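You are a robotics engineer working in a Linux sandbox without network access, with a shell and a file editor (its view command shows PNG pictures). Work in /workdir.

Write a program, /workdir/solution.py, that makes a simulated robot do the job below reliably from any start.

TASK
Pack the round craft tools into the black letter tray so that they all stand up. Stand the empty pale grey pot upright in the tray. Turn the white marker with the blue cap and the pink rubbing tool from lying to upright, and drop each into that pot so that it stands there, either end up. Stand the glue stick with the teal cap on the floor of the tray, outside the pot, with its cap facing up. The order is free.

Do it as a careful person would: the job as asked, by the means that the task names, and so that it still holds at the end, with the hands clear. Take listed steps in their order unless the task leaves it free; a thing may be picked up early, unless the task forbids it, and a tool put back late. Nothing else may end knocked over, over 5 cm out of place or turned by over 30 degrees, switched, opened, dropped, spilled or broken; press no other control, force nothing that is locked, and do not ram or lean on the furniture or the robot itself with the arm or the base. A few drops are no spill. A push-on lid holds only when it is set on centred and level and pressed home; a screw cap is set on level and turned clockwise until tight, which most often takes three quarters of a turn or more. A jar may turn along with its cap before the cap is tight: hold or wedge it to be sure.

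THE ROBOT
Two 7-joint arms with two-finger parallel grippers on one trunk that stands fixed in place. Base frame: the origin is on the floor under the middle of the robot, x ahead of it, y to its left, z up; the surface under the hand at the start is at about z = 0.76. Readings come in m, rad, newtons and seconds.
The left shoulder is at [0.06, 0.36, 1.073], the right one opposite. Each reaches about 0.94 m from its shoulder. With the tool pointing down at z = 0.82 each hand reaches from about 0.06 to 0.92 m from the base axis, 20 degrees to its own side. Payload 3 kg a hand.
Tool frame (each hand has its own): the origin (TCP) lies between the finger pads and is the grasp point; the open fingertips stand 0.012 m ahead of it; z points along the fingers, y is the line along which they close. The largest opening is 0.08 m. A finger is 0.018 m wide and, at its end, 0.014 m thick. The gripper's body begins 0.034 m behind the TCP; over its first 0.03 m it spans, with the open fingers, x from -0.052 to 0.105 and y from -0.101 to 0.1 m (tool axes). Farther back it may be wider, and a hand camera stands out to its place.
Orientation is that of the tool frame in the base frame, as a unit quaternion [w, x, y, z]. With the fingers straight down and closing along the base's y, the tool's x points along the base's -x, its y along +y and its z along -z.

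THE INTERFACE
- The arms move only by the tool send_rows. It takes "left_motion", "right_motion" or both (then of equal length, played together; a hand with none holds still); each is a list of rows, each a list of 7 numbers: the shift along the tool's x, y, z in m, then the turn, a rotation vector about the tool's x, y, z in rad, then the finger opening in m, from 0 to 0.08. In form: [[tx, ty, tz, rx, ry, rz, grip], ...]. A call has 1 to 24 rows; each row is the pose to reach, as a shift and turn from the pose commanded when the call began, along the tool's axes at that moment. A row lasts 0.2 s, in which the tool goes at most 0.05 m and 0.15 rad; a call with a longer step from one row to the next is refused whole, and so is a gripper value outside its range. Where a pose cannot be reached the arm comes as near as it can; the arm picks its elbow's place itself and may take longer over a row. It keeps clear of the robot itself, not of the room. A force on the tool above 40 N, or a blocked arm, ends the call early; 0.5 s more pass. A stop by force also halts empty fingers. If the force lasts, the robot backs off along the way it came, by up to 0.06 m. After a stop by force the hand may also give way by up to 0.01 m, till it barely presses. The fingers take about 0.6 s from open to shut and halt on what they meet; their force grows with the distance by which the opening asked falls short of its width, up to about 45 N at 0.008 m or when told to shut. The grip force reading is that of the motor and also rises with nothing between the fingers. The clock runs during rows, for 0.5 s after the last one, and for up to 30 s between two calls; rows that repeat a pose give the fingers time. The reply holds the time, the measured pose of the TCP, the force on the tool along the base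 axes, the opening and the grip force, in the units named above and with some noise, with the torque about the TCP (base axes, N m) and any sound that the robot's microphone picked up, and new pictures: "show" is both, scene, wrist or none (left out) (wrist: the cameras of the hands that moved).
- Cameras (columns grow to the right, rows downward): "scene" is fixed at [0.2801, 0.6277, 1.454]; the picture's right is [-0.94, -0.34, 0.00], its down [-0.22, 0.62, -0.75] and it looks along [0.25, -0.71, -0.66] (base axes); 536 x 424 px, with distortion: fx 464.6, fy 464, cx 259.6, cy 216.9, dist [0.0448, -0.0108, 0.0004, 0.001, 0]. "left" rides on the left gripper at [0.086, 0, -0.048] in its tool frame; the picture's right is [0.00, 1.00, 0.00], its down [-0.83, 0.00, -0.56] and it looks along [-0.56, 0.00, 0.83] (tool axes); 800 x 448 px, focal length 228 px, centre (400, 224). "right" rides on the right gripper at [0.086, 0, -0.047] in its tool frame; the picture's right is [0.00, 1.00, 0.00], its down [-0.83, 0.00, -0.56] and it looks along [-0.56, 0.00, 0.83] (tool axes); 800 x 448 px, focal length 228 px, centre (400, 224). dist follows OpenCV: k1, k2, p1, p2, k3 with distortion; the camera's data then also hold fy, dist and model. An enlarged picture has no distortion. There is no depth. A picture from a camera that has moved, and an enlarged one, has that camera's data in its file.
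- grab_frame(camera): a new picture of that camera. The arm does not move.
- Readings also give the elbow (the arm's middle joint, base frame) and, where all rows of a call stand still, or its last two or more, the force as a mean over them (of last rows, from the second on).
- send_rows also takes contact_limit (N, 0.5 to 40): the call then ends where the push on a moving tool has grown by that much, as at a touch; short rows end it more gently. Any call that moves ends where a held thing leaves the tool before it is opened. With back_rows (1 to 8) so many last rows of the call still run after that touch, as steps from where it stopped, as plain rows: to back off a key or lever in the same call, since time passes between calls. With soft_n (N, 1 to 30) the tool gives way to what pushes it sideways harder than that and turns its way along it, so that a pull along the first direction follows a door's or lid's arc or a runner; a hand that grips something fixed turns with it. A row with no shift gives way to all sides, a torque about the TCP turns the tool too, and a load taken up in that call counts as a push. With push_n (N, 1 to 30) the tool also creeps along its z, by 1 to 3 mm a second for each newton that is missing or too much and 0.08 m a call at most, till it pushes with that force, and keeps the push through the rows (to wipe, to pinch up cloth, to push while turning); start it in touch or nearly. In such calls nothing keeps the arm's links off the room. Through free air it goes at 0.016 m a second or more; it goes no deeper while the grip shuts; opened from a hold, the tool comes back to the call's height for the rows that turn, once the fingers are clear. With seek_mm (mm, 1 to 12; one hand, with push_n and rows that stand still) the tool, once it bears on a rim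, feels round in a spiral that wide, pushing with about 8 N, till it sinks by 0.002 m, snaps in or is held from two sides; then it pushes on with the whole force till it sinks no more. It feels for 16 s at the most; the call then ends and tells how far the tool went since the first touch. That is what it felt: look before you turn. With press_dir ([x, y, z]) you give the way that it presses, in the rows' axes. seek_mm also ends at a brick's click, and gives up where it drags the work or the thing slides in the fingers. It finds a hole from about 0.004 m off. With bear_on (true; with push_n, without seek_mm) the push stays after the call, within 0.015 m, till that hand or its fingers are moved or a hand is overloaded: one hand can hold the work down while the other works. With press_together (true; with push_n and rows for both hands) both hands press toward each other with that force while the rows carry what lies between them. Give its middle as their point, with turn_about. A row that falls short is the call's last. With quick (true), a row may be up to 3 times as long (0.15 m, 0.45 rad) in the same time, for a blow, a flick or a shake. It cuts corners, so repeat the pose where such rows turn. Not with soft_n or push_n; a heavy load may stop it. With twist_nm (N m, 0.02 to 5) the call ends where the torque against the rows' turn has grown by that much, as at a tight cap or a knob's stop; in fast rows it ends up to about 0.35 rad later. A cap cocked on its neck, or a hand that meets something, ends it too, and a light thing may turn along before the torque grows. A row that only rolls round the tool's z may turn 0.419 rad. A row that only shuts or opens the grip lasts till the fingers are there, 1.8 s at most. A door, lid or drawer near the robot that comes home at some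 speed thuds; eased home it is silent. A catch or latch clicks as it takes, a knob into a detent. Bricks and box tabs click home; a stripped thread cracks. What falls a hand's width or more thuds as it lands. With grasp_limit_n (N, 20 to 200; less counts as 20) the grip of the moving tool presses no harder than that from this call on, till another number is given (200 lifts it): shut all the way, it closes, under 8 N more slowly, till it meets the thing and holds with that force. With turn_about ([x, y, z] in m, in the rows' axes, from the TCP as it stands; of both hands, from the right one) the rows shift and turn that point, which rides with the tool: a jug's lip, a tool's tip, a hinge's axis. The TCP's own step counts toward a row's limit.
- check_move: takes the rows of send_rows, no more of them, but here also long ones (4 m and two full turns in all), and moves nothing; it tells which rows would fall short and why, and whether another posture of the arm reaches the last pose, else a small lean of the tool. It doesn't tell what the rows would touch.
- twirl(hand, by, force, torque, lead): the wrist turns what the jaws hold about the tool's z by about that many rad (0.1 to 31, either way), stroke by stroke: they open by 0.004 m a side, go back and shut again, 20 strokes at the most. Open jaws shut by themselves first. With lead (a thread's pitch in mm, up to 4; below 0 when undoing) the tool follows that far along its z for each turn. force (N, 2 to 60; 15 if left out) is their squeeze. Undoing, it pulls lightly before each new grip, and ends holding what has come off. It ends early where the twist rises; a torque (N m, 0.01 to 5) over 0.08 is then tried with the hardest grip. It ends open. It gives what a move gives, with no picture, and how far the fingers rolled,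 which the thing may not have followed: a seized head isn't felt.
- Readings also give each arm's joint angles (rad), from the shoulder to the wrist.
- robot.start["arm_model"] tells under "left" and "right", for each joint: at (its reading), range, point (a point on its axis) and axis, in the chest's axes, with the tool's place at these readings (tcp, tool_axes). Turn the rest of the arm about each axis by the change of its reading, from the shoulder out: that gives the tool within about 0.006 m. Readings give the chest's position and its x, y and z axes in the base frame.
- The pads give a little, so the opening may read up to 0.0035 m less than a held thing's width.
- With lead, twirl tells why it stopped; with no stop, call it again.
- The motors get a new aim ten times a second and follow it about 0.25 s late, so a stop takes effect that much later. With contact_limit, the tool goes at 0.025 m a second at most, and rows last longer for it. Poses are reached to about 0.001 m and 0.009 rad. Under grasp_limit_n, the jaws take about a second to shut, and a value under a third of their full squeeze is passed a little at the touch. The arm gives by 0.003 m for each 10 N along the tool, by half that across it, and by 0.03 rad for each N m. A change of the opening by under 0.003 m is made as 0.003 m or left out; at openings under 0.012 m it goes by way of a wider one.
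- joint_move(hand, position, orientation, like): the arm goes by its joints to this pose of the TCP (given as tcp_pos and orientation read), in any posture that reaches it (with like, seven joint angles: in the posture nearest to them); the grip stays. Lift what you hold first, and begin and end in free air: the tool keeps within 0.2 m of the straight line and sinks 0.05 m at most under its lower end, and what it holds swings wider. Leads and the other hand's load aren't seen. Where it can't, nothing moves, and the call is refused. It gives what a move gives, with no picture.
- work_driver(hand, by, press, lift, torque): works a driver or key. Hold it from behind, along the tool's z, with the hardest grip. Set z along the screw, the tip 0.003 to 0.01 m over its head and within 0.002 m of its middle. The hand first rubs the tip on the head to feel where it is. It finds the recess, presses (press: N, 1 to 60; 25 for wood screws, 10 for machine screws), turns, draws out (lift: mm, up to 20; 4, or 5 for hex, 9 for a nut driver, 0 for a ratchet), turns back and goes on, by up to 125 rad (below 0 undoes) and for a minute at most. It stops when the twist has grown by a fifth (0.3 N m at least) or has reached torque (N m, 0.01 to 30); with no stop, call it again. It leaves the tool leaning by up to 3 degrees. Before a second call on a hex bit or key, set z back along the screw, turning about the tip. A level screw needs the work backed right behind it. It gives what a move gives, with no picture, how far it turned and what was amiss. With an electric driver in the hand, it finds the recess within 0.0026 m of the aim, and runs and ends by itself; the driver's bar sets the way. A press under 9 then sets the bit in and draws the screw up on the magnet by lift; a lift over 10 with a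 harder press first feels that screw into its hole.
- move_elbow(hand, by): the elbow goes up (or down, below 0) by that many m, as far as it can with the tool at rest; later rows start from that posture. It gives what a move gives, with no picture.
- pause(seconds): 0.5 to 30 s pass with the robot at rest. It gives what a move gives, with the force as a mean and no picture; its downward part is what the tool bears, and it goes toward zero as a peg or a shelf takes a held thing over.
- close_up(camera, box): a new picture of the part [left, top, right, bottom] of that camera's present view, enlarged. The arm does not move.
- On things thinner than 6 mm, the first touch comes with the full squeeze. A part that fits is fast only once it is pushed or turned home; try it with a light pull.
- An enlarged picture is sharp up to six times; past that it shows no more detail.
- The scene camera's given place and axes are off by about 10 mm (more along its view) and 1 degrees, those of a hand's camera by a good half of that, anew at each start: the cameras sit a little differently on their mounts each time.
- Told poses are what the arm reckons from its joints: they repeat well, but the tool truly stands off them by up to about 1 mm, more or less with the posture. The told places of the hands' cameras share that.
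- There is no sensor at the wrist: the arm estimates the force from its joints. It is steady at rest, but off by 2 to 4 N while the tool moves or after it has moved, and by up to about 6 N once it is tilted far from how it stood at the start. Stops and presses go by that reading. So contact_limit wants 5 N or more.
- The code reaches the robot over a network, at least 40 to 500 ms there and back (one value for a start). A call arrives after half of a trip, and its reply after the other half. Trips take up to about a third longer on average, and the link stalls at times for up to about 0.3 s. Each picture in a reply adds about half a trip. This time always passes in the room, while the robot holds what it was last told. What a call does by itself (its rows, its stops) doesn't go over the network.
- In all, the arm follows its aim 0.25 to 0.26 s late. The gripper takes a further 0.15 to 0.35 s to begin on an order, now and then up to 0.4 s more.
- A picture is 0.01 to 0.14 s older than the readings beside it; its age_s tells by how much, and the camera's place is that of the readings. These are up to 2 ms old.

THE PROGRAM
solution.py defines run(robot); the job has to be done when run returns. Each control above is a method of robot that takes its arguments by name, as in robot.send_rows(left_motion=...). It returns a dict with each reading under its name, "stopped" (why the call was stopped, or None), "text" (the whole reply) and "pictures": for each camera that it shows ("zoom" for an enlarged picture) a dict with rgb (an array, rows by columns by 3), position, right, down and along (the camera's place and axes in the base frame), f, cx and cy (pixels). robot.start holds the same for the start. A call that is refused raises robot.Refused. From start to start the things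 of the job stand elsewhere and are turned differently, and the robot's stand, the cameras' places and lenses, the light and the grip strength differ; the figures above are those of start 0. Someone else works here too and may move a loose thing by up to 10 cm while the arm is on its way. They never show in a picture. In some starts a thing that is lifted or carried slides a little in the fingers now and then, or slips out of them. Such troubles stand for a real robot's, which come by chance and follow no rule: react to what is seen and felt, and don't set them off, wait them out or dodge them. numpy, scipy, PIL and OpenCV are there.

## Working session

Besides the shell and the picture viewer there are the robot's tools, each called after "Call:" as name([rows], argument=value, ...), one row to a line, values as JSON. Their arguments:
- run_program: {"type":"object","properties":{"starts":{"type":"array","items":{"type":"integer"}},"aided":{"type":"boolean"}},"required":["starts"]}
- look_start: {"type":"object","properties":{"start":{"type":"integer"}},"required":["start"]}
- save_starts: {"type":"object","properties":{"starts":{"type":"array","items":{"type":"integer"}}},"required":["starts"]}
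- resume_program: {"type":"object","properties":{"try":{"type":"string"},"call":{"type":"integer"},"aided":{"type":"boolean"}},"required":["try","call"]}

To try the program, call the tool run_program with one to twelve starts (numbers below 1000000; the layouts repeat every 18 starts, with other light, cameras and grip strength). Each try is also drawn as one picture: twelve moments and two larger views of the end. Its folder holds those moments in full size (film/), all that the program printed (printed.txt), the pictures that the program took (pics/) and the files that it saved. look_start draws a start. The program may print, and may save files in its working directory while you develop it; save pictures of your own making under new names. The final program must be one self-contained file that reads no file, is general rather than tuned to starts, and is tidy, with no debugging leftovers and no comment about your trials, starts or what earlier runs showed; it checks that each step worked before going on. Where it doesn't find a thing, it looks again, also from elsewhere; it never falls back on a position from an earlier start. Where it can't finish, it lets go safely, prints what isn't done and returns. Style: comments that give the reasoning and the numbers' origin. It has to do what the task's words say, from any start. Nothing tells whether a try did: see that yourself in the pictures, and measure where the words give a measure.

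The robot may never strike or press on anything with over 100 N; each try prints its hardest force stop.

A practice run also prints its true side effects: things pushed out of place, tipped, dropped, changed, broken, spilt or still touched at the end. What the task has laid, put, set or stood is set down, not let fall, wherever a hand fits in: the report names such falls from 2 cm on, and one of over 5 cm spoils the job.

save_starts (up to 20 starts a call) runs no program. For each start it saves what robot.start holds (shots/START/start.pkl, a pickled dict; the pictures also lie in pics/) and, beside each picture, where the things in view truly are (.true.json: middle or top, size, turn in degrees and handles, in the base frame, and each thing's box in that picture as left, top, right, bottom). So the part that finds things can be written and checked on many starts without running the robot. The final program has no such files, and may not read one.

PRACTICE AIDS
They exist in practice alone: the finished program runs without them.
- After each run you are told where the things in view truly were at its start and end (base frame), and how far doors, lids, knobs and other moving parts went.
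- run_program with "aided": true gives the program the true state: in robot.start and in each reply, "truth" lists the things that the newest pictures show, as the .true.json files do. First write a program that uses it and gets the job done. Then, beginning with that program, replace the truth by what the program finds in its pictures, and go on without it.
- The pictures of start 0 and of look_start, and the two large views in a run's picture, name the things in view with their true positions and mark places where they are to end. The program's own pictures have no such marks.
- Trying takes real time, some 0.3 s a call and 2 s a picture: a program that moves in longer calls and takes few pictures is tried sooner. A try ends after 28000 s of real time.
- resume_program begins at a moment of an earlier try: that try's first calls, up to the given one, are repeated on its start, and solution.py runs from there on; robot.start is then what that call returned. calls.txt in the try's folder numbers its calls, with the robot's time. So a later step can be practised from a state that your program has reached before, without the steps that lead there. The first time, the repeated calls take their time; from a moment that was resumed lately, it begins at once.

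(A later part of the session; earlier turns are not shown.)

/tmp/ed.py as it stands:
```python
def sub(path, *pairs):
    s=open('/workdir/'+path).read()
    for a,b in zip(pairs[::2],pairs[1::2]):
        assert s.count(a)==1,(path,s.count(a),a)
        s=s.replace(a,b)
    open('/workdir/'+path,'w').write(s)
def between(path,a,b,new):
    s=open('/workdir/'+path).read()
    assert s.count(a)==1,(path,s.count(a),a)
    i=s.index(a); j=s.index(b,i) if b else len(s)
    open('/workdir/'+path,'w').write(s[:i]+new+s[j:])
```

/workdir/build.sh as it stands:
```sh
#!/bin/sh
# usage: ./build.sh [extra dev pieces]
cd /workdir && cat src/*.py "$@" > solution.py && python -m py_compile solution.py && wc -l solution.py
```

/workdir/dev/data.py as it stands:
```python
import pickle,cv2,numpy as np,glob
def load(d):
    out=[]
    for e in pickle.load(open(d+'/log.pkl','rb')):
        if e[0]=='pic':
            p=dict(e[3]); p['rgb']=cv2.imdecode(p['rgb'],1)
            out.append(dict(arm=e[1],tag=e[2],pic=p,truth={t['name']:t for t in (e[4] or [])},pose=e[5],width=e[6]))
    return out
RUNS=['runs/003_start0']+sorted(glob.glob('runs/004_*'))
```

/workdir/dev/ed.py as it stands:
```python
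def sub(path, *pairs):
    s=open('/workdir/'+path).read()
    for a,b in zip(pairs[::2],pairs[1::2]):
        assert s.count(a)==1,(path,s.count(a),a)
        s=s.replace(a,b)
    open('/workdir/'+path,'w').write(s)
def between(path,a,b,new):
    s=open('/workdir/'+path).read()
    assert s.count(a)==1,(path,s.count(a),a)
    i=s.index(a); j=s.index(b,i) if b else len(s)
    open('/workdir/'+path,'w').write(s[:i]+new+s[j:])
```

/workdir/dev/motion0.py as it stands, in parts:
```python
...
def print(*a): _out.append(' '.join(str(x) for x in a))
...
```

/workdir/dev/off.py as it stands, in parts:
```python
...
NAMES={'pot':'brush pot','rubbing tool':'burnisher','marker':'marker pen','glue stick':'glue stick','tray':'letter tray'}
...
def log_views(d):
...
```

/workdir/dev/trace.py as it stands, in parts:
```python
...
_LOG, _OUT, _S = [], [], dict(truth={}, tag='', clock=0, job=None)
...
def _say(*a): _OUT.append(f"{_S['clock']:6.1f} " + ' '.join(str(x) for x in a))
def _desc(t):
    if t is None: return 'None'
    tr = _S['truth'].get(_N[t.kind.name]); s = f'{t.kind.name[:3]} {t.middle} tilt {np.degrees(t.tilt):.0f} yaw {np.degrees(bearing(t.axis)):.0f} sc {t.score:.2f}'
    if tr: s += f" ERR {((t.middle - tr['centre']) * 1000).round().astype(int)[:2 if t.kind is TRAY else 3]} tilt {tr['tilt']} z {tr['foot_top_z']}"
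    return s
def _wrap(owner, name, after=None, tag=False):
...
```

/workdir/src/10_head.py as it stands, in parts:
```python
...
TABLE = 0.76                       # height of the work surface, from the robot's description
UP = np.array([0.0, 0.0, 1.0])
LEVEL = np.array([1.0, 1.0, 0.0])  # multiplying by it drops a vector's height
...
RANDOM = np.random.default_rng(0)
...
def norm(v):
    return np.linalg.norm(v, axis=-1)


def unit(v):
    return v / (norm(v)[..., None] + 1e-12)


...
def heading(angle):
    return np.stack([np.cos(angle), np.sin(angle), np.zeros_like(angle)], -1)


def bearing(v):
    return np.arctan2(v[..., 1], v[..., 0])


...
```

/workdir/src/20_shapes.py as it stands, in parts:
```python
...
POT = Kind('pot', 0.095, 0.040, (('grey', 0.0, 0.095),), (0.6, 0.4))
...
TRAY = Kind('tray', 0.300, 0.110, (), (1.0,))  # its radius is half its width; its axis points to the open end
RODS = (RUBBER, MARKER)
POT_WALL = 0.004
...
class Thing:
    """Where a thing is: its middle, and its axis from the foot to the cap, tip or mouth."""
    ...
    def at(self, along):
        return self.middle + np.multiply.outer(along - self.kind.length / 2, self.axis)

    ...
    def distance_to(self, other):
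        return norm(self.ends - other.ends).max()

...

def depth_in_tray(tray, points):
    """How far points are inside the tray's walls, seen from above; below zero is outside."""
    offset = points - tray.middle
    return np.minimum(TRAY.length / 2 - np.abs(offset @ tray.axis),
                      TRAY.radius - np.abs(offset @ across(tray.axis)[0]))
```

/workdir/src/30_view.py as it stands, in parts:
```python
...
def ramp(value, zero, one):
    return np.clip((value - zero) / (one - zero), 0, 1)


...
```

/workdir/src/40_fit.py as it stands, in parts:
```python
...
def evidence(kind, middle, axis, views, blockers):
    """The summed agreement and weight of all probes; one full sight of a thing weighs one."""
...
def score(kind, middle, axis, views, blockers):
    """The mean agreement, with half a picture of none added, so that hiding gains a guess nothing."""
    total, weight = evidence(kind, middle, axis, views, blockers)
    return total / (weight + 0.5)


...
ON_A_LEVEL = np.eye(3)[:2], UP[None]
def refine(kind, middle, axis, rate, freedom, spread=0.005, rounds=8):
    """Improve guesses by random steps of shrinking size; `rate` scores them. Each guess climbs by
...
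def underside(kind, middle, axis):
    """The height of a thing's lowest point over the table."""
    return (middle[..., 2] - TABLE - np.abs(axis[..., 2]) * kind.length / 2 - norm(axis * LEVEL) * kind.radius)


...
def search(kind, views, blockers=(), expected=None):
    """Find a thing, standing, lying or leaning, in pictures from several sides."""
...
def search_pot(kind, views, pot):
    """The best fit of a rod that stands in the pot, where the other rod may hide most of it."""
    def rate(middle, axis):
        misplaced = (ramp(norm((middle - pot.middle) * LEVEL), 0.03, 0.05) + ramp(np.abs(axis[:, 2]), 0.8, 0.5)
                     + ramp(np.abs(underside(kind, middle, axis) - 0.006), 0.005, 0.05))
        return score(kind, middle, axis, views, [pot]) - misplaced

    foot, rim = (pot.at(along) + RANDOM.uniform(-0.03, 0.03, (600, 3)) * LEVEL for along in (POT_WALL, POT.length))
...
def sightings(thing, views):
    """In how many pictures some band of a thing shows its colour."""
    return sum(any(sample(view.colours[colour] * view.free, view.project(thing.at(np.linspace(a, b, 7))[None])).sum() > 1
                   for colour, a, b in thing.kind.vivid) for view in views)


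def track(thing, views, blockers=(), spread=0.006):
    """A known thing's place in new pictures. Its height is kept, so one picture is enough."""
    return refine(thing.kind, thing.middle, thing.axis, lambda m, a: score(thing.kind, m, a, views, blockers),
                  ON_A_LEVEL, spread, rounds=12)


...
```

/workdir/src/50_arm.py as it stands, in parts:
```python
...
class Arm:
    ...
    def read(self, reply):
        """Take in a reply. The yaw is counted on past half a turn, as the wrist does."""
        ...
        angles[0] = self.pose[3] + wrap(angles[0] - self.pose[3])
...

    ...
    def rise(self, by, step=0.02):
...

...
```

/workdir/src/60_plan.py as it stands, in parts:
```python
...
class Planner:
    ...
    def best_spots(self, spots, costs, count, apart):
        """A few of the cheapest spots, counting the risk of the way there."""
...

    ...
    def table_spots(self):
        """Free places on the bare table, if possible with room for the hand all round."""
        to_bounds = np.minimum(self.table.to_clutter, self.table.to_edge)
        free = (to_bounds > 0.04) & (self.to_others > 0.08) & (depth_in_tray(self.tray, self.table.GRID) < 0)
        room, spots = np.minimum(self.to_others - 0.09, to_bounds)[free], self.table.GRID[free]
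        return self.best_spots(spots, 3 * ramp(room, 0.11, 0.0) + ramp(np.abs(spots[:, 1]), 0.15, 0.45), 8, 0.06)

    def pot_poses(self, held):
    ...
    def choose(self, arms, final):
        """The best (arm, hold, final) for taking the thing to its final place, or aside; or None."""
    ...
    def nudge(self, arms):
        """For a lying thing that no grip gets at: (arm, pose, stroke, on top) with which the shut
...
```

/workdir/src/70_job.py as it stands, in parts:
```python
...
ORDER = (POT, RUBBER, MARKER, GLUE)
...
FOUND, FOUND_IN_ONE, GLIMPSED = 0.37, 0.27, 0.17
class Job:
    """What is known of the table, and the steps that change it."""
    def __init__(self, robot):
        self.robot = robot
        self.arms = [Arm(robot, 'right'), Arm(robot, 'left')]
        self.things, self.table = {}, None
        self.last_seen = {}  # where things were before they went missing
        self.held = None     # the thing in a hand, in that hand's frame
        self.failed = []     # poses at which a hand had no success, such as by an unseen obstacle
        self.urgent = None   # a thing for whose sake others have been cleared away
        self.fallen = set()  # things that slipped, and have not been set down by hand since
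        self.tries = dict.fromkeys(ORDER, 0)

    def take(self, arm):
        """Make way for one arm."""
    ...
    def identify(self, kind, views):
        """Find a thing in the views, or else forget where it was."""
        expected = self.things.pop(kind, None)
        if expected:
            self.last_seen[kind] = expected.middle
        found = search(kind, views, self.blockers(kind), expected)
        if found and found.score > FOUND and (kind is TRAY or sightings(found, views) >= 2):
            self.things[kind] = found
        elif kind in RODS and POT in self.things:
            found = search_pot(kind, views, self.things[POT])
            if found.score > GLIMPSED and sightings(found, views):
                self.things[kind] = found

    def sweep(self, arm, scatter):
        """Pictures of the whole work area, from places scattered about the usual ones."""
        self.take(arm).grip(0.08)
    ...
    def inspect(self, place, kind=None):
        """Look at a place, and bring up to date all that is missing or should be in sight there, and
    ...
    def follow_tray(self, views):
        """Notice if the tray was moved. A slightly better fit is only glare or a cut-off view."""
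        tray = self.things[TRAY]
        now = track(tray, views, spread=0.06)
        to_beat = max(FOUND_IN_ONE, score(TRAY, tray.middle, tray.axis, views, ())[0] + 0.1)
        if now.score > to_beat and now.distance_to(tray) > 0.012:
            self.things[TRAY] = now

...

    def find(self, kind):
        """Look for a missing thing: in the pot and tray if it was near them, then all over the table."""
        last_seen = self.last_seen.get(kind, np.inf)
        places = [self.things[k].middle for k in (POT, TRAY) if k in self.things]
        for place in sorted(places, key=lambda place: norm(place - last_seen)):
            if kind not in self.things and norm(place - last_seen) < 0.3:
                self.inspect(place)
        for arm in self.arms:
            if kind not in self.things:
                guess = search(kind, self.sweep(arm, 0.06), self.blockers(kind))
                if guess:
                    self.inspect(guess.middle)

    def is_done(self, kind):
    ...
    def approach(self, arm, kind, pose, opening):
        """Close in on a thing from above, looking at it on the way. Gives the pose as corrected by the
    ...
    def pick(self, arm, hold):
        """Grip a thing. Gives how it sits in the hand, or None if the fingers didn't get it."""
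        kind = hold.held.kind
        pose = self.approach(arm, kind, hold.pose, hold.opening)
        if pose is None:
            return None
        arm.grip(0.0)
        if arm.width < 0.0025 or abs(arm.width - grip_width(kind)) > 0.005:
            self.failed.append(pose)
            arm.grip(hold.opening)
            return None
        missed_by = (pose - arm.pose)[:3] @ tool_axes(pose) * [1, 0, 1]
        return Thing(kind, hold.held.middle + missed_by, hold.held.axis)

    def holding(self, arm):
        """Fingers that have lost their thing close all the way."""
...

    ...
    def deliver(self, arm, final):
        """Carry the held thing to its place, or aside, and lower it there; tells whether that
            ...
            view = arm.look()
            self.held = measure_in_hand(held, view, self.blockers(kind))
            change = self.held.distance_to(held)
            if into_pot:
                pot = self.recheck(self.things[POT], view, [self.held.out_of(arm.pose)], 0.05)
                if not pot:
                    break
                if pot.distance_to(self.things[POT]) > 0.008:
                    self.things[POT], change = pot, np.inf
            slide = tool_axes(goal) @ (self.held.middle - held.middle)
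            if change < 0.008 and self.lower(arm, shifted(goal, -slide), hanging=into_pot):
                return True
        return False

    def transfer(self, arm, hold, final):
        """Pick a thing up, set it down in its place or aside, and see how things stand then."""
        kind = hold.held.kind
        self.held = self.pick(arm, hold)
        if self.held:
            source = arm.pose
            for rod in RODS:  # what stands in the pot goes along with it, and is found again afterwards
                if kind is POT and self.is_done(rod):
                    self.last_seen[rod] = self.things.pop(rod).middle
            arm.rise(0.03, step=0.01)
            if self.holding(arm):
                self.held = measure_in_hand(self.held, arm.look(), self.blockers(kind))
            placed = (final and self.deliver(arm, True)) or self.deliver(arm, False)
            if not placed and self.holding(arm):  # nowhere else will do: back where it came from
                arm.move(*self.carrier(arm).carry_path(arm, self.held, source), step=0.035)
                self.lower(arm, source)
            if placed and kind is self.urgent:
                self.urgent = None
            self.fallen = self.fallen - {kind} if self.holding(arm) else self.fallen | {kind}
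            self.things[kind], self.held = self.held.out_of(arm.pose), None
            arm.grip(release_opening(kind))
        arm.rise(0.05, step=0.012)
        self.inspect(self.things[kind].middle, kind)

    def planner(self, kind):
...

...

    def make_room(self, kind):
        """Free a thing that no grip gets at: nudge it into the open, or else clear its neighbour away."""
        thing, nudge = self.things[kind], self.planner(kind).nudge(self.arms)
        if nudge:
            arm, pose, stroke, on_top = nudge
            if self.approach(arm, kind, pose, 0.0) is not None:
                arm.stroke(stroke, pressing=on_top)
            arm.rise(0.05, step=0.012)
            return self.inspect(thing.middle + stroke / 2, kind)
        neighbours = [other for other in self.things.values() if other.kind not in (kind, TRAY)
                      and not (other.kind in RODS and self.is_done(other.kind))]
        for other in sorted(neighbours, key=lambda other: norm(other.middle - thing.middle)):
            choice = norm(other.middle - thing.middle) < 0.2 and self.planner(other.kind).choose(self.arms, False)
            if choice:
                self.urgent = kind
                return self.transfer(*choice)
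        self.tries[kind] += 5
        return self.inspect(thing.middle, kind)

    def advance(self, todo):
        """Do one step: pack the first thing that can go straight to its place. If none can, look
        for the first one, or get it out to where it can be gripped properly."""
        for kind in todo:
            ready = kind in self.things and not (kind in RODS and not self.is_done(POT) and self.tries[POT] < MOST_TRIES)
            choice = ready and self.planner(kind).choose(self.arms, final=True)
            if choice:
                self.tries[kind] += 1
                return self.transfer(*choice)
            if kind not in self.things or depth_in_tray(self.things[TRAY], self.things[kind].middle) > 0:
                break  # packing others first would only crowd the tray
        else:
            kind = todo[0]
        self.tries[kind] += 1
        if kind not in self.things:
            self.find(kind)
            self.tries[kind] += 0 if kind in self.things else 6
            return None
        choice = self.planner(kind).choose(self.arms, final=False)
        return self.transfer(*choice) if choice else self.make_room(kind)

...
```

```bash
cd /workdir && cat > /tmp/e.py <<'EOF'
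exec(open('dev/ed.py').read())
p='src/60_plan.py'
sub(p,'''        return self.best_spots(spots, 3 * ramp(room, 0.11, 0.0) + ramp(np.abs(spots[:, 1]), 0.15, 0.45), 8, 0.06)
''','''        remote = ramp(np.abs(spots[:, 1]), 0.15, 0.45) + 6 * ramp(norm(spots * LEVEL), 0.65, 0.95)
        return self.best_spots(spots, 3 * ramp(room, 0.11, 0.0) + remote, 8, 0.06)
''')
sub(p,'''"""Free places on the bare table, if possible with room for the hand all round."""''','''"""Free places on the bare table; by choice in reach of both arms, with room all round."""''')
p='src/70_job.py'
between(p,'    def make_room(self, kind):','    def advance(','''    def nudge(self, kind):
        """Push or roll a thing toward the open; tells whether there was a way to try that."""
        thing, plan = self.things[kind], self.planner(kind).nudge(self.arms)
        if not plan:
            return False
        arm, pose, stroke, on_top = plan
        if self.approach(arm, kind, pose, 0.0) is not None:
            arm.stroke(stroke, pressing=on_top)
        arm.rise(0.05, step=0.012)
        self.inspect(thing.middle + stroke / 2, kind)
        if kind in self.things and (self.things[kind].middle - thing.middle) @ unit(stroke) < 0.003:
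            self.failed += [pose, pose]
        return True

    def clear_beside(self, kind):
        """Put a thing's nearest neighbour aside; tells whether there was one that could be."""
        thing = self.things[kind]
        neighbours = [other for other in self.things.values() if other.kind not in (kind, TRAY)
                      and not (other.kind in RODS and self.is_done(other.kind))]
        for other in sorted(neighbours, key=lambda other: norm(other.middle - thing.middle)):
            choice = norm(other.middle - thing.middle) < 0.2 and self.planner(other.kind).choose(self.arms, False)
            if choice:
                self.urgent = kind
                self.transfer(*choice)
                return True
        return False

    def make_room(self, kind):
        """Free a thing that no grip gets at. Nudges disturb the least, so a few of them come first."""
        self.stuck[kind] += 1
        remedies = [self.nudge, self.clear_beside][::1 if self.stuck[kind] % 4 else -1]
        if not any(remedy(kind) for remedy in remedies):
            self.tries[kind] += 5
            self.inspect(self.things[kind].middle, kind)

''')
sub(p,'''        self.tries = dict.fromkeys(ORDER, 0)
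''','''        self.tries = dict.fromkeys(ORDER, 0)
        self.stuck = dict.fromkeys(ORDER, 0)  # how often there was no grip for each thing
''')
sub(p,'''        if found and found.score > FOUND and (kind is TRAY or sightings(found, views) >= 2):
            self.things[kind] = found
        elif kind in RODS and POT in self.things:
            found = search_pot(kind, views, self.things[POT])
            if found.score > GLIMPSED and sightings(found, views):
                self.things[kind] = found
''','''        if found and found.score > FOUND and (kind is TRAY or sightings(found, views) >= 2):
            self.things[kind] = found
        # Of a rod in the pot little but the top end shows, so a free fit may well pierce the pot's wall.
        pot = self.things.get(POT)
        if kind in RODS and pot and (kind not in self.things or pierces(found, pot)):
            inside = search_pot(kind, views, pot)
            if inside.score > (0.7 * found.score if kind in self.things else GLIMPSED) and sightings(inside, views):
                self.things[kind] = inside
''')
sub('src/20_shapes.py','''def depth_in_tray(''','''def pierces(rod, pot):
    """Whether a rod would overlap the pot's wall, or stand within it."""
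    spine = rod.at(np.linspace(0, rod.kind.length, 15)) - pot.middle
    along = spine @ pot.axis
    return bool(((np.abs(along) < POT.length / 2) & (norm(spine - np.outer(along, pot.axis)) < POT.radius + 0.003)).any())


def depth_in_tray(''')
EOF
python /tmp/e.py; cat src/40_fit.py | sed -n '/^def evidence/,/^def search_pot/p'
```

```text
def evidence(kind, middle, axis, views, blockers):
    """The summed agreement and weight of all probes; one full sight of a thing weighs one."""
    middle, axis = np.atleast_2d(middle, axis)
    foot = middle - axis * kind.length / 2
    total, weights = 0.0, 0.0
    for view in views:
        tests = [band_test(view, foot, axis, kind.radius, band, blockers) for band in kind.bands]
        if kind is TRAY:
            tests.append(wall_test(view, middle, axis))
        elif kind in (POT, RUBBER):
            tests.append((rim_test if kind is POT else paddle_test)(view, foot, axis, blockers))
        # Beyond 0.5 m a rod is but a few pixels thick, and the picture counts for less.
        near = ramp(norm(middle - view.place), 0.75, 0.45)
        for (agreement, weight), share in zip(tests, kind.shares):
            total = total + share * near * (agreement * weight).sum(1)
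            weights = weights + share * near * weight.sum(1)
    return total, weights


def score(kind, middle, axis, views, blockers):
    """The mean agreement, with half a picture of none added, so that hiding gains a guess nothing."""
    total, weight = evidence(kind, middle, axis, views, blockers)
    return total / (weight + 0.5)


ANY_WAY = np.eye(3), np.eye(3)  # the directions to shift along, and those to turn about
ON_A_LEVEL = np.eye(3)[:2], UP[None]


def refine(kind, middle, axis, rate, freedom, spread=0.005, rounds=8):
    """Improve guesses by random steps of shrinking size; `rate` scores them. Each guess climbs by
    itself and the worse ones drop out by and by, so an early favourite can't smother the right one."""
    middle, axis = np.atleast_2d(middle, axis)
    shifts, turns = freedom
    lever = kind.mark - kind.length / 2
    value = rate(middle, axis)
    for count, size in zip(np.geomspace(40, 1, rounds).round().astype(int), np.geomspace(spread, 0.0007, rounds)):
        best = np.argsort(-value)[:count]
        middle, axis, value = middle[best], axis[best], value[best]
        parent = np.repeat(np.arange(len(best)), max(10, 160 // len(best)))
        step = size * RANDOM.uniform(0.1, 1, (2, len(parent), 1))
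        shift = step[0] * RANDOM.normal(size=(len(parent), len(shifts))) @ shifts
        turn = step[1] * RANDOM.normal(size=(len(parent), len(turns))) @ turns * 3 / kind.length
        new_axis = unit(axis[parent] + np.cross(turn, axis[parent]))
        new_middle = middle[parent] + shift + lever * (axis[parent] - new_axis)
        new_value = rate(new_middle, new_axis).reshape(len(best), -1)
        child = new_value.argmax(1) + np.arange(len(best)) * new_value.shape[1]
        better = new_value.max(1) > value
        middle[better], axis[better] = new_middle[child[better]], new_axis[child[better]]
        value = np.maximum(value, new_value.max(1))
    return Thing(kind, middle[0], axis[0], value[0])


def underside(kind, middle, axis):
    """The height of a thing's lowest point over the table."""
    return (middle[..., 2] - TABLE - np.abs(axis[..., 2]) * kind.length / 2 - norm(axis * LEVEL) * kind.radius)


def in_work_area(points):
    """The part of the table that the arms reach, short of the bottles along the wall."""
    return (points[..., 0] > 0.2) & (points[..., 0] < 0.98) & (np.abs(points[..., 1]) < 0.8)


def colour_spots(kind, view, height):
    """Points at a height behind the patches of a thing's main colour that are of a likely size."""
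    colour, start, end = kind.bands[0]
    mask = cv2.morphologyEx((view.colours[colour] > 0.5).astype(np.uint8), cv2.MORPH_OPEN, np.ones((3, 3)))
    _, _, stats, centres = cv2.connectedComponentsWithStats(mask)
    points = view.ground(centres[1:], height)
    pixel = (points - view.place) @ view.axes[:, 2] / view.focal
    size = stats[1:, cv2.CC_STAT_AREA] * pixel ** 2 / (2 * kind.radius * (end - start))
    return points[(size > 0.08) & (size < 3.0) & in_work_area(points)]


def first_guesses(kind, views, blockers):
    """Poses to start from: the tray anywhere, another thing in any direction about its colour."""
    if kind is TRAY:
        return RANDOM.uniform([0.25, -0.7, TABLE], [0.75, 0.7, TABLE], (4000, 3)), heading(full_turn(4000))
    spots = np.vstack([colour_spots(kind, view, TABLE + height) for view in views
                       for height in np.arange(0.01, 0.14, 0.012)])
    if not len(spots):
        return spots, spots
    # A spot at the right height has the colour in the other pictures too.
    pixels = [view.project(spots[None]) for view in views]
    seen = np.array([sample(v.free, p)[0] * in_sight(v, spots, blockers) for v, p in zip(views, pixels)])
    votes = np.array([sample(v.colours[kind.bands[0][0]], p)[0] for v, p in zip(views, pixels)])
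    chance = ((seen * votes).sum(0) / (seen.sum(0) + 0.5)) ** 3 + 1e-3
    spots = spots[RANDOM.choice(len(spots), 1800, p=chance / chance.sum())]
    attitude = RANDOM.choice([LEVEL, LEVEL, UP, UP + 0.2, UP + LEVEL], len(spots))  # mostly lying or standing
    axis = unit(RANDOM.normal(size=spots.shape) * attitude)
    lever = RANDOM.choice([np.mean(band[1:]) for band in kind.vivid], (len(spots), 1)) - kind.length / 2
    return spots - lever * axis, axis


def search(kind, views, blockers=(), expected=None):
    """Find a thing, standing, lying or leaning, in pictures from several sides."""
    def rate(middle, axis):
        # Nothing sinks into the table, little lies higher than the sign's frame, and in the tray,
        # where a pale thing looks larger and so nearer, it is likely to rest on the floor.
        low = 0.0 if kind is TRAY else underside(kind, middle, axis)
        in_tray = sum(depth_in_tray(thing, middle) > 0 for thing in blockers if thing.kind is TRAY)
        doubt = ramp(low, -0.001, -0.04) + 0.2 * ramp(low, 0.015, 0.06) + 0.08 * in_tray * ramp(low, TRAY_FLOOR, 0.01)
        return score(kind, middle, axis, views, blockers) - doubt

    guesses = first_guesses(kind, views, blockers)
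    if not len(guesses[0]):
        return None
    freedom = ON_A_LEVEL if kind is TRAY else ANY_WAY
    found = refine(kind, *guesses, rate, freedom, spread=0.04 if kind is TRAY else 0.012, rounds=16)
    # End for end a thing fits almost as well, so each way round gets a second climb.
    ways = [(found.middle, found.axis), (found.middle, -found.axis), (2 * found.mark - found.middle, -found.axis)]
    ways += [(expected.middle, expected.axis)] if expected else []
    found = max((refine(kind, *way, rate, freedom, spread=kind.length / 20) for way in ways), key=lambda t: t.score)
    if kind in (POT, GLUE) and found.tilt < 0.4:  # if it fits nearly as well standing straight, it does
        middle = found.mark - UP * (kind.mark - kind.length / 2)
        straight = refine(kind, middle, UP, rate, (np.eye(3), UP[None]))
        return straight if straight.score > found.score - 0.04 else found
    return found


def search_pot(kind, views, pot):
```

```bash
cd /workdir && cat > dev/pot_test.py <<'EOF'
exec(open('dev/off.py').read())
import os
# final inspection views of each run
if not os.path.exists('/tmp/potviews.pkl'):
    out=[]
    for d in sorted(glob.glob('runs/00[68]*')+glob.glob('runs/010*')):
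        L=pickle.load(open(d+'/log.pkl','rb')); out.append((d,L[-5:])); del L
    pickle.dump(out,open('/tmp/potviews.pkl','wb'))
for d,L in pickle.load(open('/tmp/potviews.pkl','rb')):
    pickle.dump(L,open('/tmp/log.pkl','wb')); V=log_views('/tmp'); tr={}
    for v in V: tr.update(v.truth)
    t=tr['letter tray']; tray=Thing(TRAY,np.r_[t['centre'][:2],TABLE],heading(np.radians(t['yaw']-90.)))
    pot=search(POT,V,[tray],Thing(POT,np.array(tr['brush pot']['centre']),UP)); s=d[5:]
    for k in RODS:
        t=tr.get(NAMES[k.name])
        if not t or t['centre'][2]<.8: continue
        a=search(k,V,[tray,pot]); b=search_pot(k,V,pot)
        s+=f" | z {t['centre'][2]:.3f} "+' '.join(f"e{norm(x.middle-t['centre'])*1000:3.0f} s{x.score:.2f} l{np.degrees(np.arccos(abs(x.axis[2]))):2.0f}" for x in (a,b))
    print(s)
EOF
python - <<'EOF'
exec(open('dev/ed.py').read())
sub('src/40_fit.py','''        misplaced = (ramp(norm((middle - pot.middle) * LEVEL), 0.03, 0.05) + ramp(np.abs(axis[:, 2]), 0.8, 0.5)
                     + ramp(np.abs(underside(kind, middle, axis) - 0.006), 0.005, 0.05))
        return score(kind, middle, axis, views, [pot]) - misplaced
''','''        slant = axis / np.where(np.abs(axis[:, 2:]) > 0.1, axis[:, 2:], 0.1)
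        out = np.max([norm(middle + slant * (level - middle)[:, 2:] - level) for level in pot.ends], axis=0)
        misplaced = (ramp(out + kind.radius, POT.radius - POT_WALL, POT.radius + 0.04)
                     + ramp(np.abs(underside(kind, middle, axis) - 0.006), 0.005, 0.05))
        return score(kind, middle, axis, views, [pot]) - misplaced
''')
EOF
time python dev/pot_test.py
```

```text
006_start18 | z 0.826 e  7 s0.44 l18 e  8 s0.45 l26 | z 0.833 e  5 s0.56 l24 e  4 s0.56 l24
006_start20 | z 0.826 e 12 s0.51 l17 e  6 s0.49 l13 | z 0.833 e 17 s0.44 l12 e  2 s0.42 l22
006_start25 | z 0.817 e  5 s0.51 l31 e  4 s0.51 l31 | z 0.833 e 23 s0.39 l10 e  3 s0.44 l24
006_start27 | z 0.826 e  5 s0.48 l 9 e  2 s0.48 l 8 | z 0.835 e  2 s0.52 l16 e  3 s0.55 l19
008_start34 | z 0.827 e  5 s0.44 l17 e  5 s0.45 l17 | z 0.832 e  4 s0.57 l24 e  3 s0.57 l25
008_start35 | z 0.825 e  6 s0.46 l14 e  6 s0.47 l15 | z 0.830 e 32 s0.37 l26 e  4 s0.52 l29
008_start39 | z 0.827 e 22 s0.47 l 2 e  4 s0.45 l22 | z 0.834 e  3 s0.56 l19 e  3 s0.57 l19
008_start40 | z 0.813 e  3 s0.63 l30 e  4 s0.62 l30 | z 0.838 e  7 s0.53 l 1 e  3 s0.57 l 1
008_start41 | z 0.826 e  5 s0.45 l14 e  5 s0.45 l16 | z 0.830 e  3 s0.51 l31 e  3 s0.50 l29
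008_start44 | z 0.827 e  8 s0.39 l12 e  5 s0.39 l19 | z 0.835 e  2 s0.39 l14 e  2 s0.44 l15
010_start42 | z 0.815 e  3 s0.57 l32 e  3 s0.57 l31 | z 0.830 e  3 s0.50 l30 e  3 s0.43 l28
010_start57 | z 0.827 e  6 s0.51 l12 e  6 s0.50 l10 | z 0.834 e  4 s0.51 l19 e  3 s0.51 l20
010_start58 | z 0.835 e417 s0.37 l62 e  5 s0.48 l16
010_start59 | z 0.826 e  5 s0.57 l12 e  5 s0.59 l12 | z 0.835 e  3 s0.46 l 2 e  2 s0.48 l 2
010_start62 | z 0.827 e  6 s0.56 l 9 e  4 s0.58 l 9 | z 0.835 e  4 s0.52 l13 e  2 s0.54 l13
real	0m45.007s
user	0m45.263s
sys	0m0.643s
```

```bash
cd /workdir && cat > dev/leans.py <<'EOF'
"""true rest of the rods in the pot after each look: height of the middle, and offset from the pot's axis along/across the release lean"""
import sys,glob,pickle,numpy as np
for d in sorted(sum((glob.glob(p) for p in sys.argv[1:]),[])):
    L=pickle.load(open(d+'/log.pkl','rb')); out={'burnisher':[],'marker pen':[]}; yaw={}; last=None
    for e in L[:-1]:
        tr={t['name']:t for t in e[4] or []}
        if e[2]=='deliver': last=e[5]
        if e[2]!='inspect' or 'brush pot' not in tr: continue
        for n in out:
            if n in tr:
                o=np.array(tr[n]['centre'])-tr['brush pot']['centre']
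                if np.hypot(*o[:2])<.04 and tr[n]['centre'][2]>.8:
                    y=yaw.setdefault(n,last[3]); c,s=np.cos(y),np.sin(y)
                    r=(round((tr[n]['foot_top_z'][1]-.76)*1000),round((o[0]*c+o[1]*s)*1000),round((o[1]*c-o[0]*s)*1000))
                    if not out[n] or np.abs(np.subtract(r,out[n][-1])).max()>2: out[n].append(r)
    print(d[5:],*(f'{n[:3]} '+'>'.join('%d(%d,%d)'%r for r in v) for n,v in out.items()))
EOF
python dev/leans.py 'runs/00[4568]*' 'runs/010*'
```

```text
Traceback (most recent call last):
  File "/workdir/dev/leans.py", line 6, in <module>
    tr={t['name']:t for t in e[4] or []}
                             ~^^^
IndexError: tuple index out of range
```

```bash
cd /workdir && sed -i 's/    for e in L\[:-1\]:/    for e in [e for e in L if len(e)==7]:/' dev/leans.py && python dev/leans.py 'runs/00[4568]*' 'runs/010*' 2>&1 | tail -32
```

```text
004_start1 bur  mar 
004_start2 bur  mar 
004_start3 bur  mar 
004_start4 bur  mar 
004_start5 bur  mar 
004_start6 bur  mar 
005_start10 bur  mar 
005_start11 bur  mar 
005_start12 bur  mar 
005_start13 bur  mar 
005_start15 bur  mar 
005_start7 bur  mar 
005_start8 bur  mar 
005_start9 bur  mar 
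006_start18 bur 125(20,4) mar 140(9,9)
006_start20 bur 126(22,4) mar 141(11,13)
006_start25 bur 108(-1,-2) mar 141(16,-11)
006_start27 bur 127(26,7) mar 142(18,2)
008_start34 bur 126(22,7)>128(18,-1) mar 138(11,7)
008_start35 bur 124(19,5) mar 134(5,-6)
008_start39 bur 127(13,-4) mar 142(9,-18)
008_start40 bur 108(5,4)>108(6,-6) mar 146(25,6)
008_start41 bur 126(21,5) mar 135(5,-6)
008_start44 bur 128(15,-7)>128(14,-4) mar 143(6,-10)
010_start42 bur 125(20,6)>110(1,14)>108(-1,11)>104(-2,11)>108(4,10) mar 140(15,5)>143(4,-19)>143(6,1)>134(-8,8)>129(-7,7)>133(-2,10)
010_start57 bur 127(22,2) mar 143(19,6)>142(15,-10)
010_start58 bur  mar 143(18,-1)
010_start59 bur 126(21,5) mar 143(7,-13)
010_start62 bur 127(23,7) mar 143(21,4)
```

```bash
cd /workdir && cat > /tmp/t.py <<'EOF'
import sys,glob,pickle,numpy as np
for d in sorted(glob.glob('runs/00[68]*')+glob.glob('runs/010*')):
    L=pickle.load(open(d+'/log.pkl','rb')); rel={}; res={}
    for e in [e for e in L if len(e)==7]:
        tr={t['name']:t for t in e[4] or []}
        for n in ('burnisher','marker pen'):
            if n in tr and 'brush pot' in tr and n not in res:
                o=np.array(tr[n]['centre'])-tr['brush pot']['centre']
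                if np.hypot(*o[:2])>.04: continue
                if e[2]=='deliver' and o[2]>.08: rel[n]=(e[5],o)
                elif e[2]=='inspect' and n in rel:
                    y=rel[n][0][3]; R=np.array([[np.cos(y),np.sin(y)],[-np.sin(y),np.cos(y)]])
                    res[n]=f"{n[:3]} yaw {np.degrees(y):4.0f} held {(R@rel[n][1][:2]*1000).round()} -> {(R@o[:2]*1000).round()} top {round((tr[n]['foot_top_z'][1]-.76)*1000)}"
    print(d[5:],' | '.join(res.values()))
EOF
python /tmp/t.py
```

```text
006_start18 bur yaw -135 held [10.  6.] -> [20.  4.] top 125 | mar yaw -105 held [-2. -4.] -> [9. 9.] top 140
006_start20 bur yaw  -90 held [11.  4.] -> [22.  4.] top 126 | mar yaw  -91 held [-1. -1.] -> [11. 13.] top 141
006_start25 bur yaw  -90 held [17.  4.] -> [-1. -2.] top 108 | mar yaw  -75 held [  8. -16.] -> [ 16. -11.] top 141
006_start27 bur yaw -105 held [14.  6.] -> [26.  7.] top 127 | mar yaw  120 held [10.  3.] -> [18.  2.] top 142
008_start34 bur yaw -120 held [12.  8.] -> [22.  7.] top 126 | mar yaw -120 held [-4.  5.] -> [11.  7.] top 138
008_start35 bur yaw -120 held [10.  6.] -> [19.  5.] top 124 | mar yaw -135 held [-4.  1.] -> [ 5. -6.] top 134
008_start39 bur yaw -135 held [8. 6.] -> [13. -4.] top 127 | mar yaw -135 held [ -0. -11.] -> [  9. -18.] top 142
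008_start40 bur yaw   -0 held [-6.  6.] -> [5. 4.] top 108 | mar yaw  135 held [11. -3.] -> [25.  6.] top 146
008_start41 bur yaw -150 held [10.  6.] -> [21.  5.] top 126 | mar yaw -135 held [-4.  3.] -> [ 5. -6.] top 135
008_start44 bur yaw   -0 held [11.  5.] -> [15. -7.] top 128 | mar yaw    0 held [ -0. -11.] -> [  6. -10.] top 143
010_start42 bur yaw -135 held [11.  5.] -> [20.  6.] top 125 | mar yaw   90 held [ 14. -18.] -> [15.  5.] top 140
010_start57 bur yaw -150 held [12.  3.] -> [22.  2.] top 127 | mar yaw  -15 held [13.  8.] -> [19.  6.] top 143
010_start58 mar yaw  165 held [12.  3.] -> [18. -1.] top 143
010_start59 bur yaw -150 held [13.  6.] -> [21.  5.] top 126 | mar yaw -225 held [ 15. -12.] -> [  7. -13.] top 143
010_start62 bur yaw    0 held [15.  7.] -> [23.  7.] top 127 | mar yaw  120 held [16.  6.] -> [21.  4.] top 143
```

```bash
cd /workdir && for d in runs/00[3-8]* runs/010*; do grep -B1 "PICK FAILED" $d/out.txt 2>/dev/null | grep -E "track" | head -3 | cut -c1-90 | sed "s|^|${d#runs/} |"; done | head -30; git -C /workdir log --oneline 2>/dev/null | head -3
```

```text
006_start25  154.3   #28 track rub [ 0.699 -0.008  0.769] tilt 95 yaw -128 sc 0.03 ERR [ 53 -41   4] t
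006_start27   66.8   #11 track pot [ 0.396 -0.064  0.806] tilt 0 yaw 0 sc 0.08 ERR [-36  79  -1] tilt 
006_start27  423.2   #75 track rub [ 0.476 -0.316  0.825] tilt 7 yaw 156 sc 0.22 ERR [10 -5 -1] tilt 9
007_start19  211.1   #37 track mar [0.432 0.173 0.769] tilt 90 yaw -22 sc 0.10 ERR [-7 20  0] tilt 18 
007_start21  209.1   #37 track mar [0.429 0.375 0.768] tilt 90 yaw 47 sc 0.01 ERR [ 29 -44  -2] tilt 5
007_start24  605.0   #88 track mar [0.417 0.285 0.768] tilt 90 yaw -59 sc 0.05 ERR [-11  62  -1] tilt 
007_start26  615.5   #89 track mar [0.441 0.047 0.769] tilt 91 yaw 2 sc 0.06 ERR [ 9 26  0] tilt 18 z 
007_start26 1143.4   #160 track glu [ 0.492 -0.407  0.781] tilt 91 yaw -141 sc 0.20 ERR [-3 -7  5] til
007_start26 1178.0   #166 track glu [ 0.493 -0.405  0.78 ] tilt 88 yaw -140 sc 0.24 ERR [-2 -5  4] til
010_start57  190.6   #37 track GONE was 0.03/1.00
```

```bash
cd /workdir && sed -n '1,/^def evidence/p' src/40_fit.py | sed -n '/^def wall_test/,$p'; sed -n '/^def sightings/,$p' src/40_fit.py
```

```text
def wall_test(view, middle, axis):
    """The tray's walls are black, and darker than what shows above and below them; its floor is
    too glossy to have a colour. Where a wall is the outline, the outer probes go straight out,
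    which also works for a wall that is seen edge on."""
    side = across(axis)[0]
    tests = []
    for out, along, reach, span, height in [(side, axis, TRAY.radius, 0.135, TRAY_HEIGHT),
                                            (-side, axis, TRAY.radius, 0.135, TRAY_HEIGHT),
                                            (-axis, side, TRAY.length / 2, 0.095, TRAY_HEIGHT),
                                            (axis, side, TRAY.length / 2, 0.06, TRAY_LIP)]:
        base = middle + (reach - TRAY_FLARE * TRAY_HEIGHT) * out
        base, out = base[:, None] + np.linspace(-span, span, 10)[:, None] * along[:, None], out[:, None]
        slant = UP + TRAY_FLARE * out
        edge = height * (dot(view.place - base, out) < 0)[..., None]
        inward = slant * np.sign(height / 2 - edge)
        outline, other = base + slant * edge, base + slant * (height - edge)
        pairs = [(outline + inward * min(step, height / 2) - 0.001 * out, outline + step * out)
                 for step in (0.002, 0.007, 0.03)] + [(other - 0.006 * inward, other + 0.004 * inward - 0.004 * out)]
        for pair in pairs:
            on, off = (view.project(points) for points in pair)
            light_on, light_off = (sample(view.tones, pixels)[..., 0] for pixels in (on, off))
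            tests.append((0.7 * np.tanh((light_off - light_on) / 0.5) + 0.6 * ramp(light_on, -0.3, -0.8) - 0.3,
                          sample(view.free, on) * sample(view.free, off) / 160))
    return [np.hstack(part) for part in zip(*tests)]


def evidence(kind, middle, axis, views, blockers):
def sightings(thing, views):
    """In how many pictures some band of a thing shows its colour."""
    return sum(any(sample(view.colours[colour] * view.free, view.project(thing.at(np.linspace(a, b, 7))[None])).sum() > 1
                   for colour, a, b in thing.kind.vivid) for view in views)


def track(thing, views, blockers=(), spread=0.006):
    """A known thing's place in new pictures. Its height is kept, so one picture is enough."""
    return refine(thing.kind, thing.middle, thing.axis, lambda m, a: score(thing.kind, m, a, views, blockers),
                  ON_A_LEVEL, spread, rounds=12)


def measure_in_hand(held, view, blockers=()):
    """How a held thing, given in the tool frame, sits now. Between flat pads it can only turn about
    the closing line and slide along itself, so all of that is tried, coarsely and then finely. The
    camera sees the turn edge on and can be some 4 degrees out, so a change has to earn its place by
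    a better fit, and a turn of under 5 degrees, which topples nothing, is taken for none."""
    axes, best = tool_axes(view.pose), np.zeros(3)
    grid = np.array(list(product(np.linspace(-1, 1, 21), np.linspace(-1, 1, 21), (-1, 0, 1))))
    for span in [(0.8, 0.024, 0.0), (0.12, 0.005, 0.0015), (0.03, 0.001, 0.0007)]:
        turn, slide, aside = np.unique(best + grid * span, axis=0).T[..., None]
        turn *= np.abs(turn) > 0.09
        rotation = Rotation.from_rotvec(turn * [0, 1, 0])
        axis, middle = rotation.apply(held.axis), rotation.apply(held.middle + slide * held.axis)
        value = score(held.kind, view.pose[:3] + (middle + aside * [0, 1, 0]) @ axes.T, axis @ axes.T, [view], blockers)
        i = (value - (0.015 * (turn != 0) + 0.05 * np.abs(turn) + 2 * np.abs(slide))[:, 0]).argmax()
        best = np.r_[turn[i], slide[i], aside[i]]
    return Thing(held.kind, middle[i], axis[i], value[i])
```

```bash
cd /workdir && cat > dev/tray_test.py <<'EOF'
exec(open('dev/off.py').read())
import os
if not os.path.exists('/tmp/delviews.pkl'):
    out=[]
    for d in sorted(glob.glob('runs/00[678]*')+glob.glob('runs/010*')):
        L=pickle.load(open(d+'/log.pkl','rb')); tr=None
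        for e in L[:-1]:
            tr=next((t for t in e[4] or [] if t['name']=='letter tray'),tr)
            if e[2]=='deliver' and norm(e[5][:2]-tr['centre'][:2])<.15 and (e[6]<.007 or e[6]>.02): out.append((d,[e,L[-1]],tr))
    pickle.dump(out,open('/tmp/delviews.pkl','wb'))
g=np.random.default_rng(0); R=[]
for d,L,t in pickle.load(open('/tmp/delviews.pkl','rb')):
    pickle.dump(L,open('/tmp/log.pkl','wb')); V=log_views('/tmp')
    tray=Thing(TRAY,np.r_[t['centre'][:2],TABLE],heading(np.radians(t['yaw']-90.)))
    a,w=evidence(TRAY,tray.middle,tray.axis,V,()); n=track(tray,V,(),.06); row=[L[0][6]>.01,w[0],a[0]/(w[0]+.5),n.score,n.distance_to(tray)]
    for _ in range(2):
        old=Thing(TRAY,tray.middle+g.uniform(.04,.1)*heading(g.uniform(0,7)),tray.axis); n=track(old,V,(),.06)
        row+=[score(TRAY,old.middle,old.axis,V,())[0],n.score,n.distance_to(tray)]
    R.append(row)
R=np.array(R); np.set_printoptions(precision=2)
for k in (0,1):
    r=R[R[:,0]==k]; print('glue' if k else 'pot',len(r)); q=lambda x:np.percentile(x,[0,10,50,90,100])
    print(' w',q(r[:,1]),'true',q(r[:,2]),'gain',q(r[:,3]-r[:,2]),'drift',q(r[:,4]))
    m=np.vstack([r[:,5:8],r[:,8:]]); print(' moved: old',q(m[:,0]),'gain',q(m[:,1]-m[:,0]),'err',q(m[:,2]))
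EOF
time python dev/tray_test.py
```

```text
pot 35
 w [0.42 0.45 0.52 0.71 0.81] true [0.1  0.14 0.24 0.36 0.42] gain [0.   0.01 0.04 0.11 0.16] drift [0.   0.   0.   0.11 0.15]
 moved: old [-0.15 -0.07 -0.    0.07  0.24] gain [0.03 0.17 0.27 0.43 0.56] err [0.   0.   0.06 0.16 0.24]
glue 18
 w [0.44 0.47 0.57 0.81 0.94] true [0.09 0.18 0.33 0.39 0.42] gain [0.01 0.02 0.04 0.1  0.14] drift [0.   0.   0.01 0.02 0.22]
 moved: old [-0.08 -0.05  0.05  0.16  0.22] gain [0.08 0.15 0.28 0.42 0.52] err [0.   0.   0.01 0.06 0.11]
real	0m9.516s
user	0m8.718s
sys	0m0.914s
```

```bash
cd /workdir && cat > /tmp/e.py <<'EOF'
exec(open('dev/ed.py').read())
p='src/70_job.py'
sub(p,'''        now = track(tray, views, spread=0.06)
        to_beat = max(FOUND_IN_ONE, score(TRAY, tray.middle, tray.axis, views, ())[0] + 0.1)
        if now.score > to_beat and now.distance_to(tray) > 0.012:
''','''        agreement, weight = evidence(TRAY, tray.middle, tray.axis, views, ())
        gone = weight[0] > 1 and agreement[0] < FOUND * weight[0]
        now = search(TRAY, views, expected=tray) if gone else track(tray, views, spread=0.03)
        if now.score > max(FOUND_IN_ONE, agreement[0] / (weight[0] + 0.5) + 0.1) and now.distance_to(tray) > 0.012:
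''')
sub(p,'''                    self.things[POT], change = pot, np.inf
''','''                    self.things[POT], change = pot, np.inf
            elif final and self.misses_tray(view, kind):
                break
''')
sub(p,'''    def find(self, kind):''','''    def misses_tray(self, view, kind):
        """Whether the tray seems gone from under a held thing. Half hidden by that, it still scores 0.1
        to 0.4, and a place beside it about 0. Such a picture can mislead, so it is heeded only once."""
        tray = self.things[TRAY]
        if kind in self.doubted or score(TRAY, tray.middle, tray.axis, [view], ())[0] > 0.08:
            return False
        self.doubted.add(kind)
        return True

    def find(self, kind):''')
sub(p,'''        self.tries = dict.fromkeys(ORDER, 0)
''','''        self.doubted = set()  # things that were put aside because the tray seemed gone
        self.tries = dict.fromkeys(ORDER, 0)
''')
sub(p,'''        kind = hold.held.kind
        self.held = self.pick(arm, hold)
''','''        kind, balked = hold.held.kind, False
        self.held = self.pick(arm, hold)
''')
sub(p,'''            placed = (final and self.deliver(arm, True)) or self.deliver(arm, False)
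''','''            placed = final and self.deliver(arm, True)
            balked = final and not placed and self.holding(arm)
            placed = placed or self.deliver(arm, False)
''')
sub(p,'''        self.inspect(self.things[kind].middle, kind)

    def planner''','''        self.inspect(self.things[kind].middle, kind)
        if balked:  # the tray or the pot may not be where it was
            self.inspect(self.things[TRAY].middle)

    def planner''')
EOF
python /tmp/e.py; cat > /tmp/t.py <<'EOF'
src=open('dev/rescue_test.py').read().split('KK=')[0]; exec(src)
g=np.random.default_rng(0); E=[]; j=Job(R)
for d,L in pickle.load(open('/tmp/potviews.pkl','rb')):
    pickle.dump(L,open('/tmp/log.pkl','wb')); V=log_views('/tmp'); tr={}
    for v in V: tr.update(v.truth)
    t=tr['letter tray']; tray=Thing(TRAY,np.r_[t['centre'][:2],TABLE],heading(np.radians(t['yaw']-90.))); row=[]
    a,w=evidence(TRAY,tray.middle,tray.axis,V,())
    for s,r in ((0,0),(.025,.05),(.06,.3),(.1,.1)):
        j.things[TRAY]=Thing(TRAY,tray.middle+s*heading(g.uniform(0,7)),heading(bearing(tray.axis)+r)); j.follow_tray(V); row.append(round(j.things[TRAY].distance_to(tray)*1000))
    print(round(a[0]/w[0],2),row,end='; ')
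EOF
time python /tmp/t.py
```

```text
0.58 [0, 2, 2, 2]; 0.66 [0, 5, 5, 437]; 0.63 [0, 4, 4, 4]; 0.65 [0, 3, 3, 3]; 0.63 [0, 3, 3, 3]; 0.71 [0, 2, 2, 2]; 0.62 [0, 3, 3, 3]; 0.61 [0, 3, 3, 434]; 0.61 [0, 3, 3, 3]; 0.72 [0, 1, 1, 1]; 0.64 [0, 3, 3, 3]; 0.59 [0, 3, 3, 3]; 0.58 [0, 4, 4, 4]; 0.65 [0, 3, 3, 3]; 0.65 [0, 2, 2, 2]; 
real	0m58.607s
user	0m58.068s
sys	0m0.663s
```

```bash
cd /workdir && python - <<'EOF'
exec(open('dev/ed.py').read())
sub('src/70_job.py','''        gone = weight[0] > 1 and agreement[0] < FOUND * weight[0]
        now = search(TRAY, views, expected=tray) if gone else track(tray, views, spread=0.03)
        if now.score > max(FOUND_IN_ONE, agreement[0] / (weight[0] + 0.5) + 0.1) and now.distance_to(tray) > 0.012:
''','''        if weight[0] < 1 or agreement[0] > 0.5 * weight[0]:  # in its true place it agrees by 0.6 to 0.7
            return
        middles = tray.middle + RANDOM.uniform(-0.12, 0.12, (3000, 3)) * LEVEL
        axes = heading(bearing(tray.axis) + RANDOM.normal(0, 0.3, 3000))
        now = refine(TRAY, middles, axes, lambda m, a: score(TRAY, m, a, views, ()), ON_A_LEVEL, 0.02, rounds=12)
        if now.score > max(FOUND, agreement[0] / (weight[0] + 0.5) + 0.1) and now.distance_to(tray) > 0.008:
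''')
EOF
time python /tmp/t.py
```

```text
0.58 [0, 2, 2, 2]; 0.66 [0, 5, 5, 5]; 0.63 [0, 4, 4, 4]; 0.65 [0, 3, 3, 3]; 0.63 [0, 3, 3, 3]; 0.71 [0, 2, 2, 2]; 0.62 [0, 3, 3, 3]; 0.61 [0, 3, 3, 3]; 0.61 [0, 3, 3, 3]; 0.72 [0, 1, 1, 1]; 0.64 [0, 3, 3, 3]; 0.59 [0, 3, 3, 3]; 0.58 [0, 4, 4, 4]; 0.65 [0, 3, 3, 2]; 0.65 [0, 2, 2, 2]; 
real	0m21.606s
user	0m21.370s
sys	0m0.412s
```

```bash
cd /workdir && cat > dev/traymove.py <<'EOF'


# ---- development: the tray is not where the program believes
_dl2 = Job.deliver
def _deliver2(self, arm, final):
    if not hasattr(self, '_tm'):
        self._g2 = np.random.default_rng(int(abs(self.robot.start['pictures']['scene']['position'][1]) * 1e5))
        self._tm = POT
    if self.held is not None and self.held.kind is self._tm:
        self._tm = None; t = self.things[TRAY]; s = self._g2.uniform(.05, .1) * heading(self._g2.uniform(-1.5, 1.5))
        self.things[TRAY] = Thing(TRAY, t.middle + s, t.axis); _say('BELIEF SHIFT', s)
    return _dl2(self, arm, final)
Job.deliver = _deliver2
_wrap(Job, 'follow_tray', lambda r, j, v: j.things[TRAY] is not _S.get('tray') and (_S.update(tray=j.things[TRAY]), _say('TRAY NOW', _desc(j.things[TRAY]).replace(' sc ', ' s '))))
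DROP_P = [.0, .1, .4, .5]
EOF
./build.sh dev/trace.py dev/drop.py dev/traymove.py
```

```text
1682 solution.py
```

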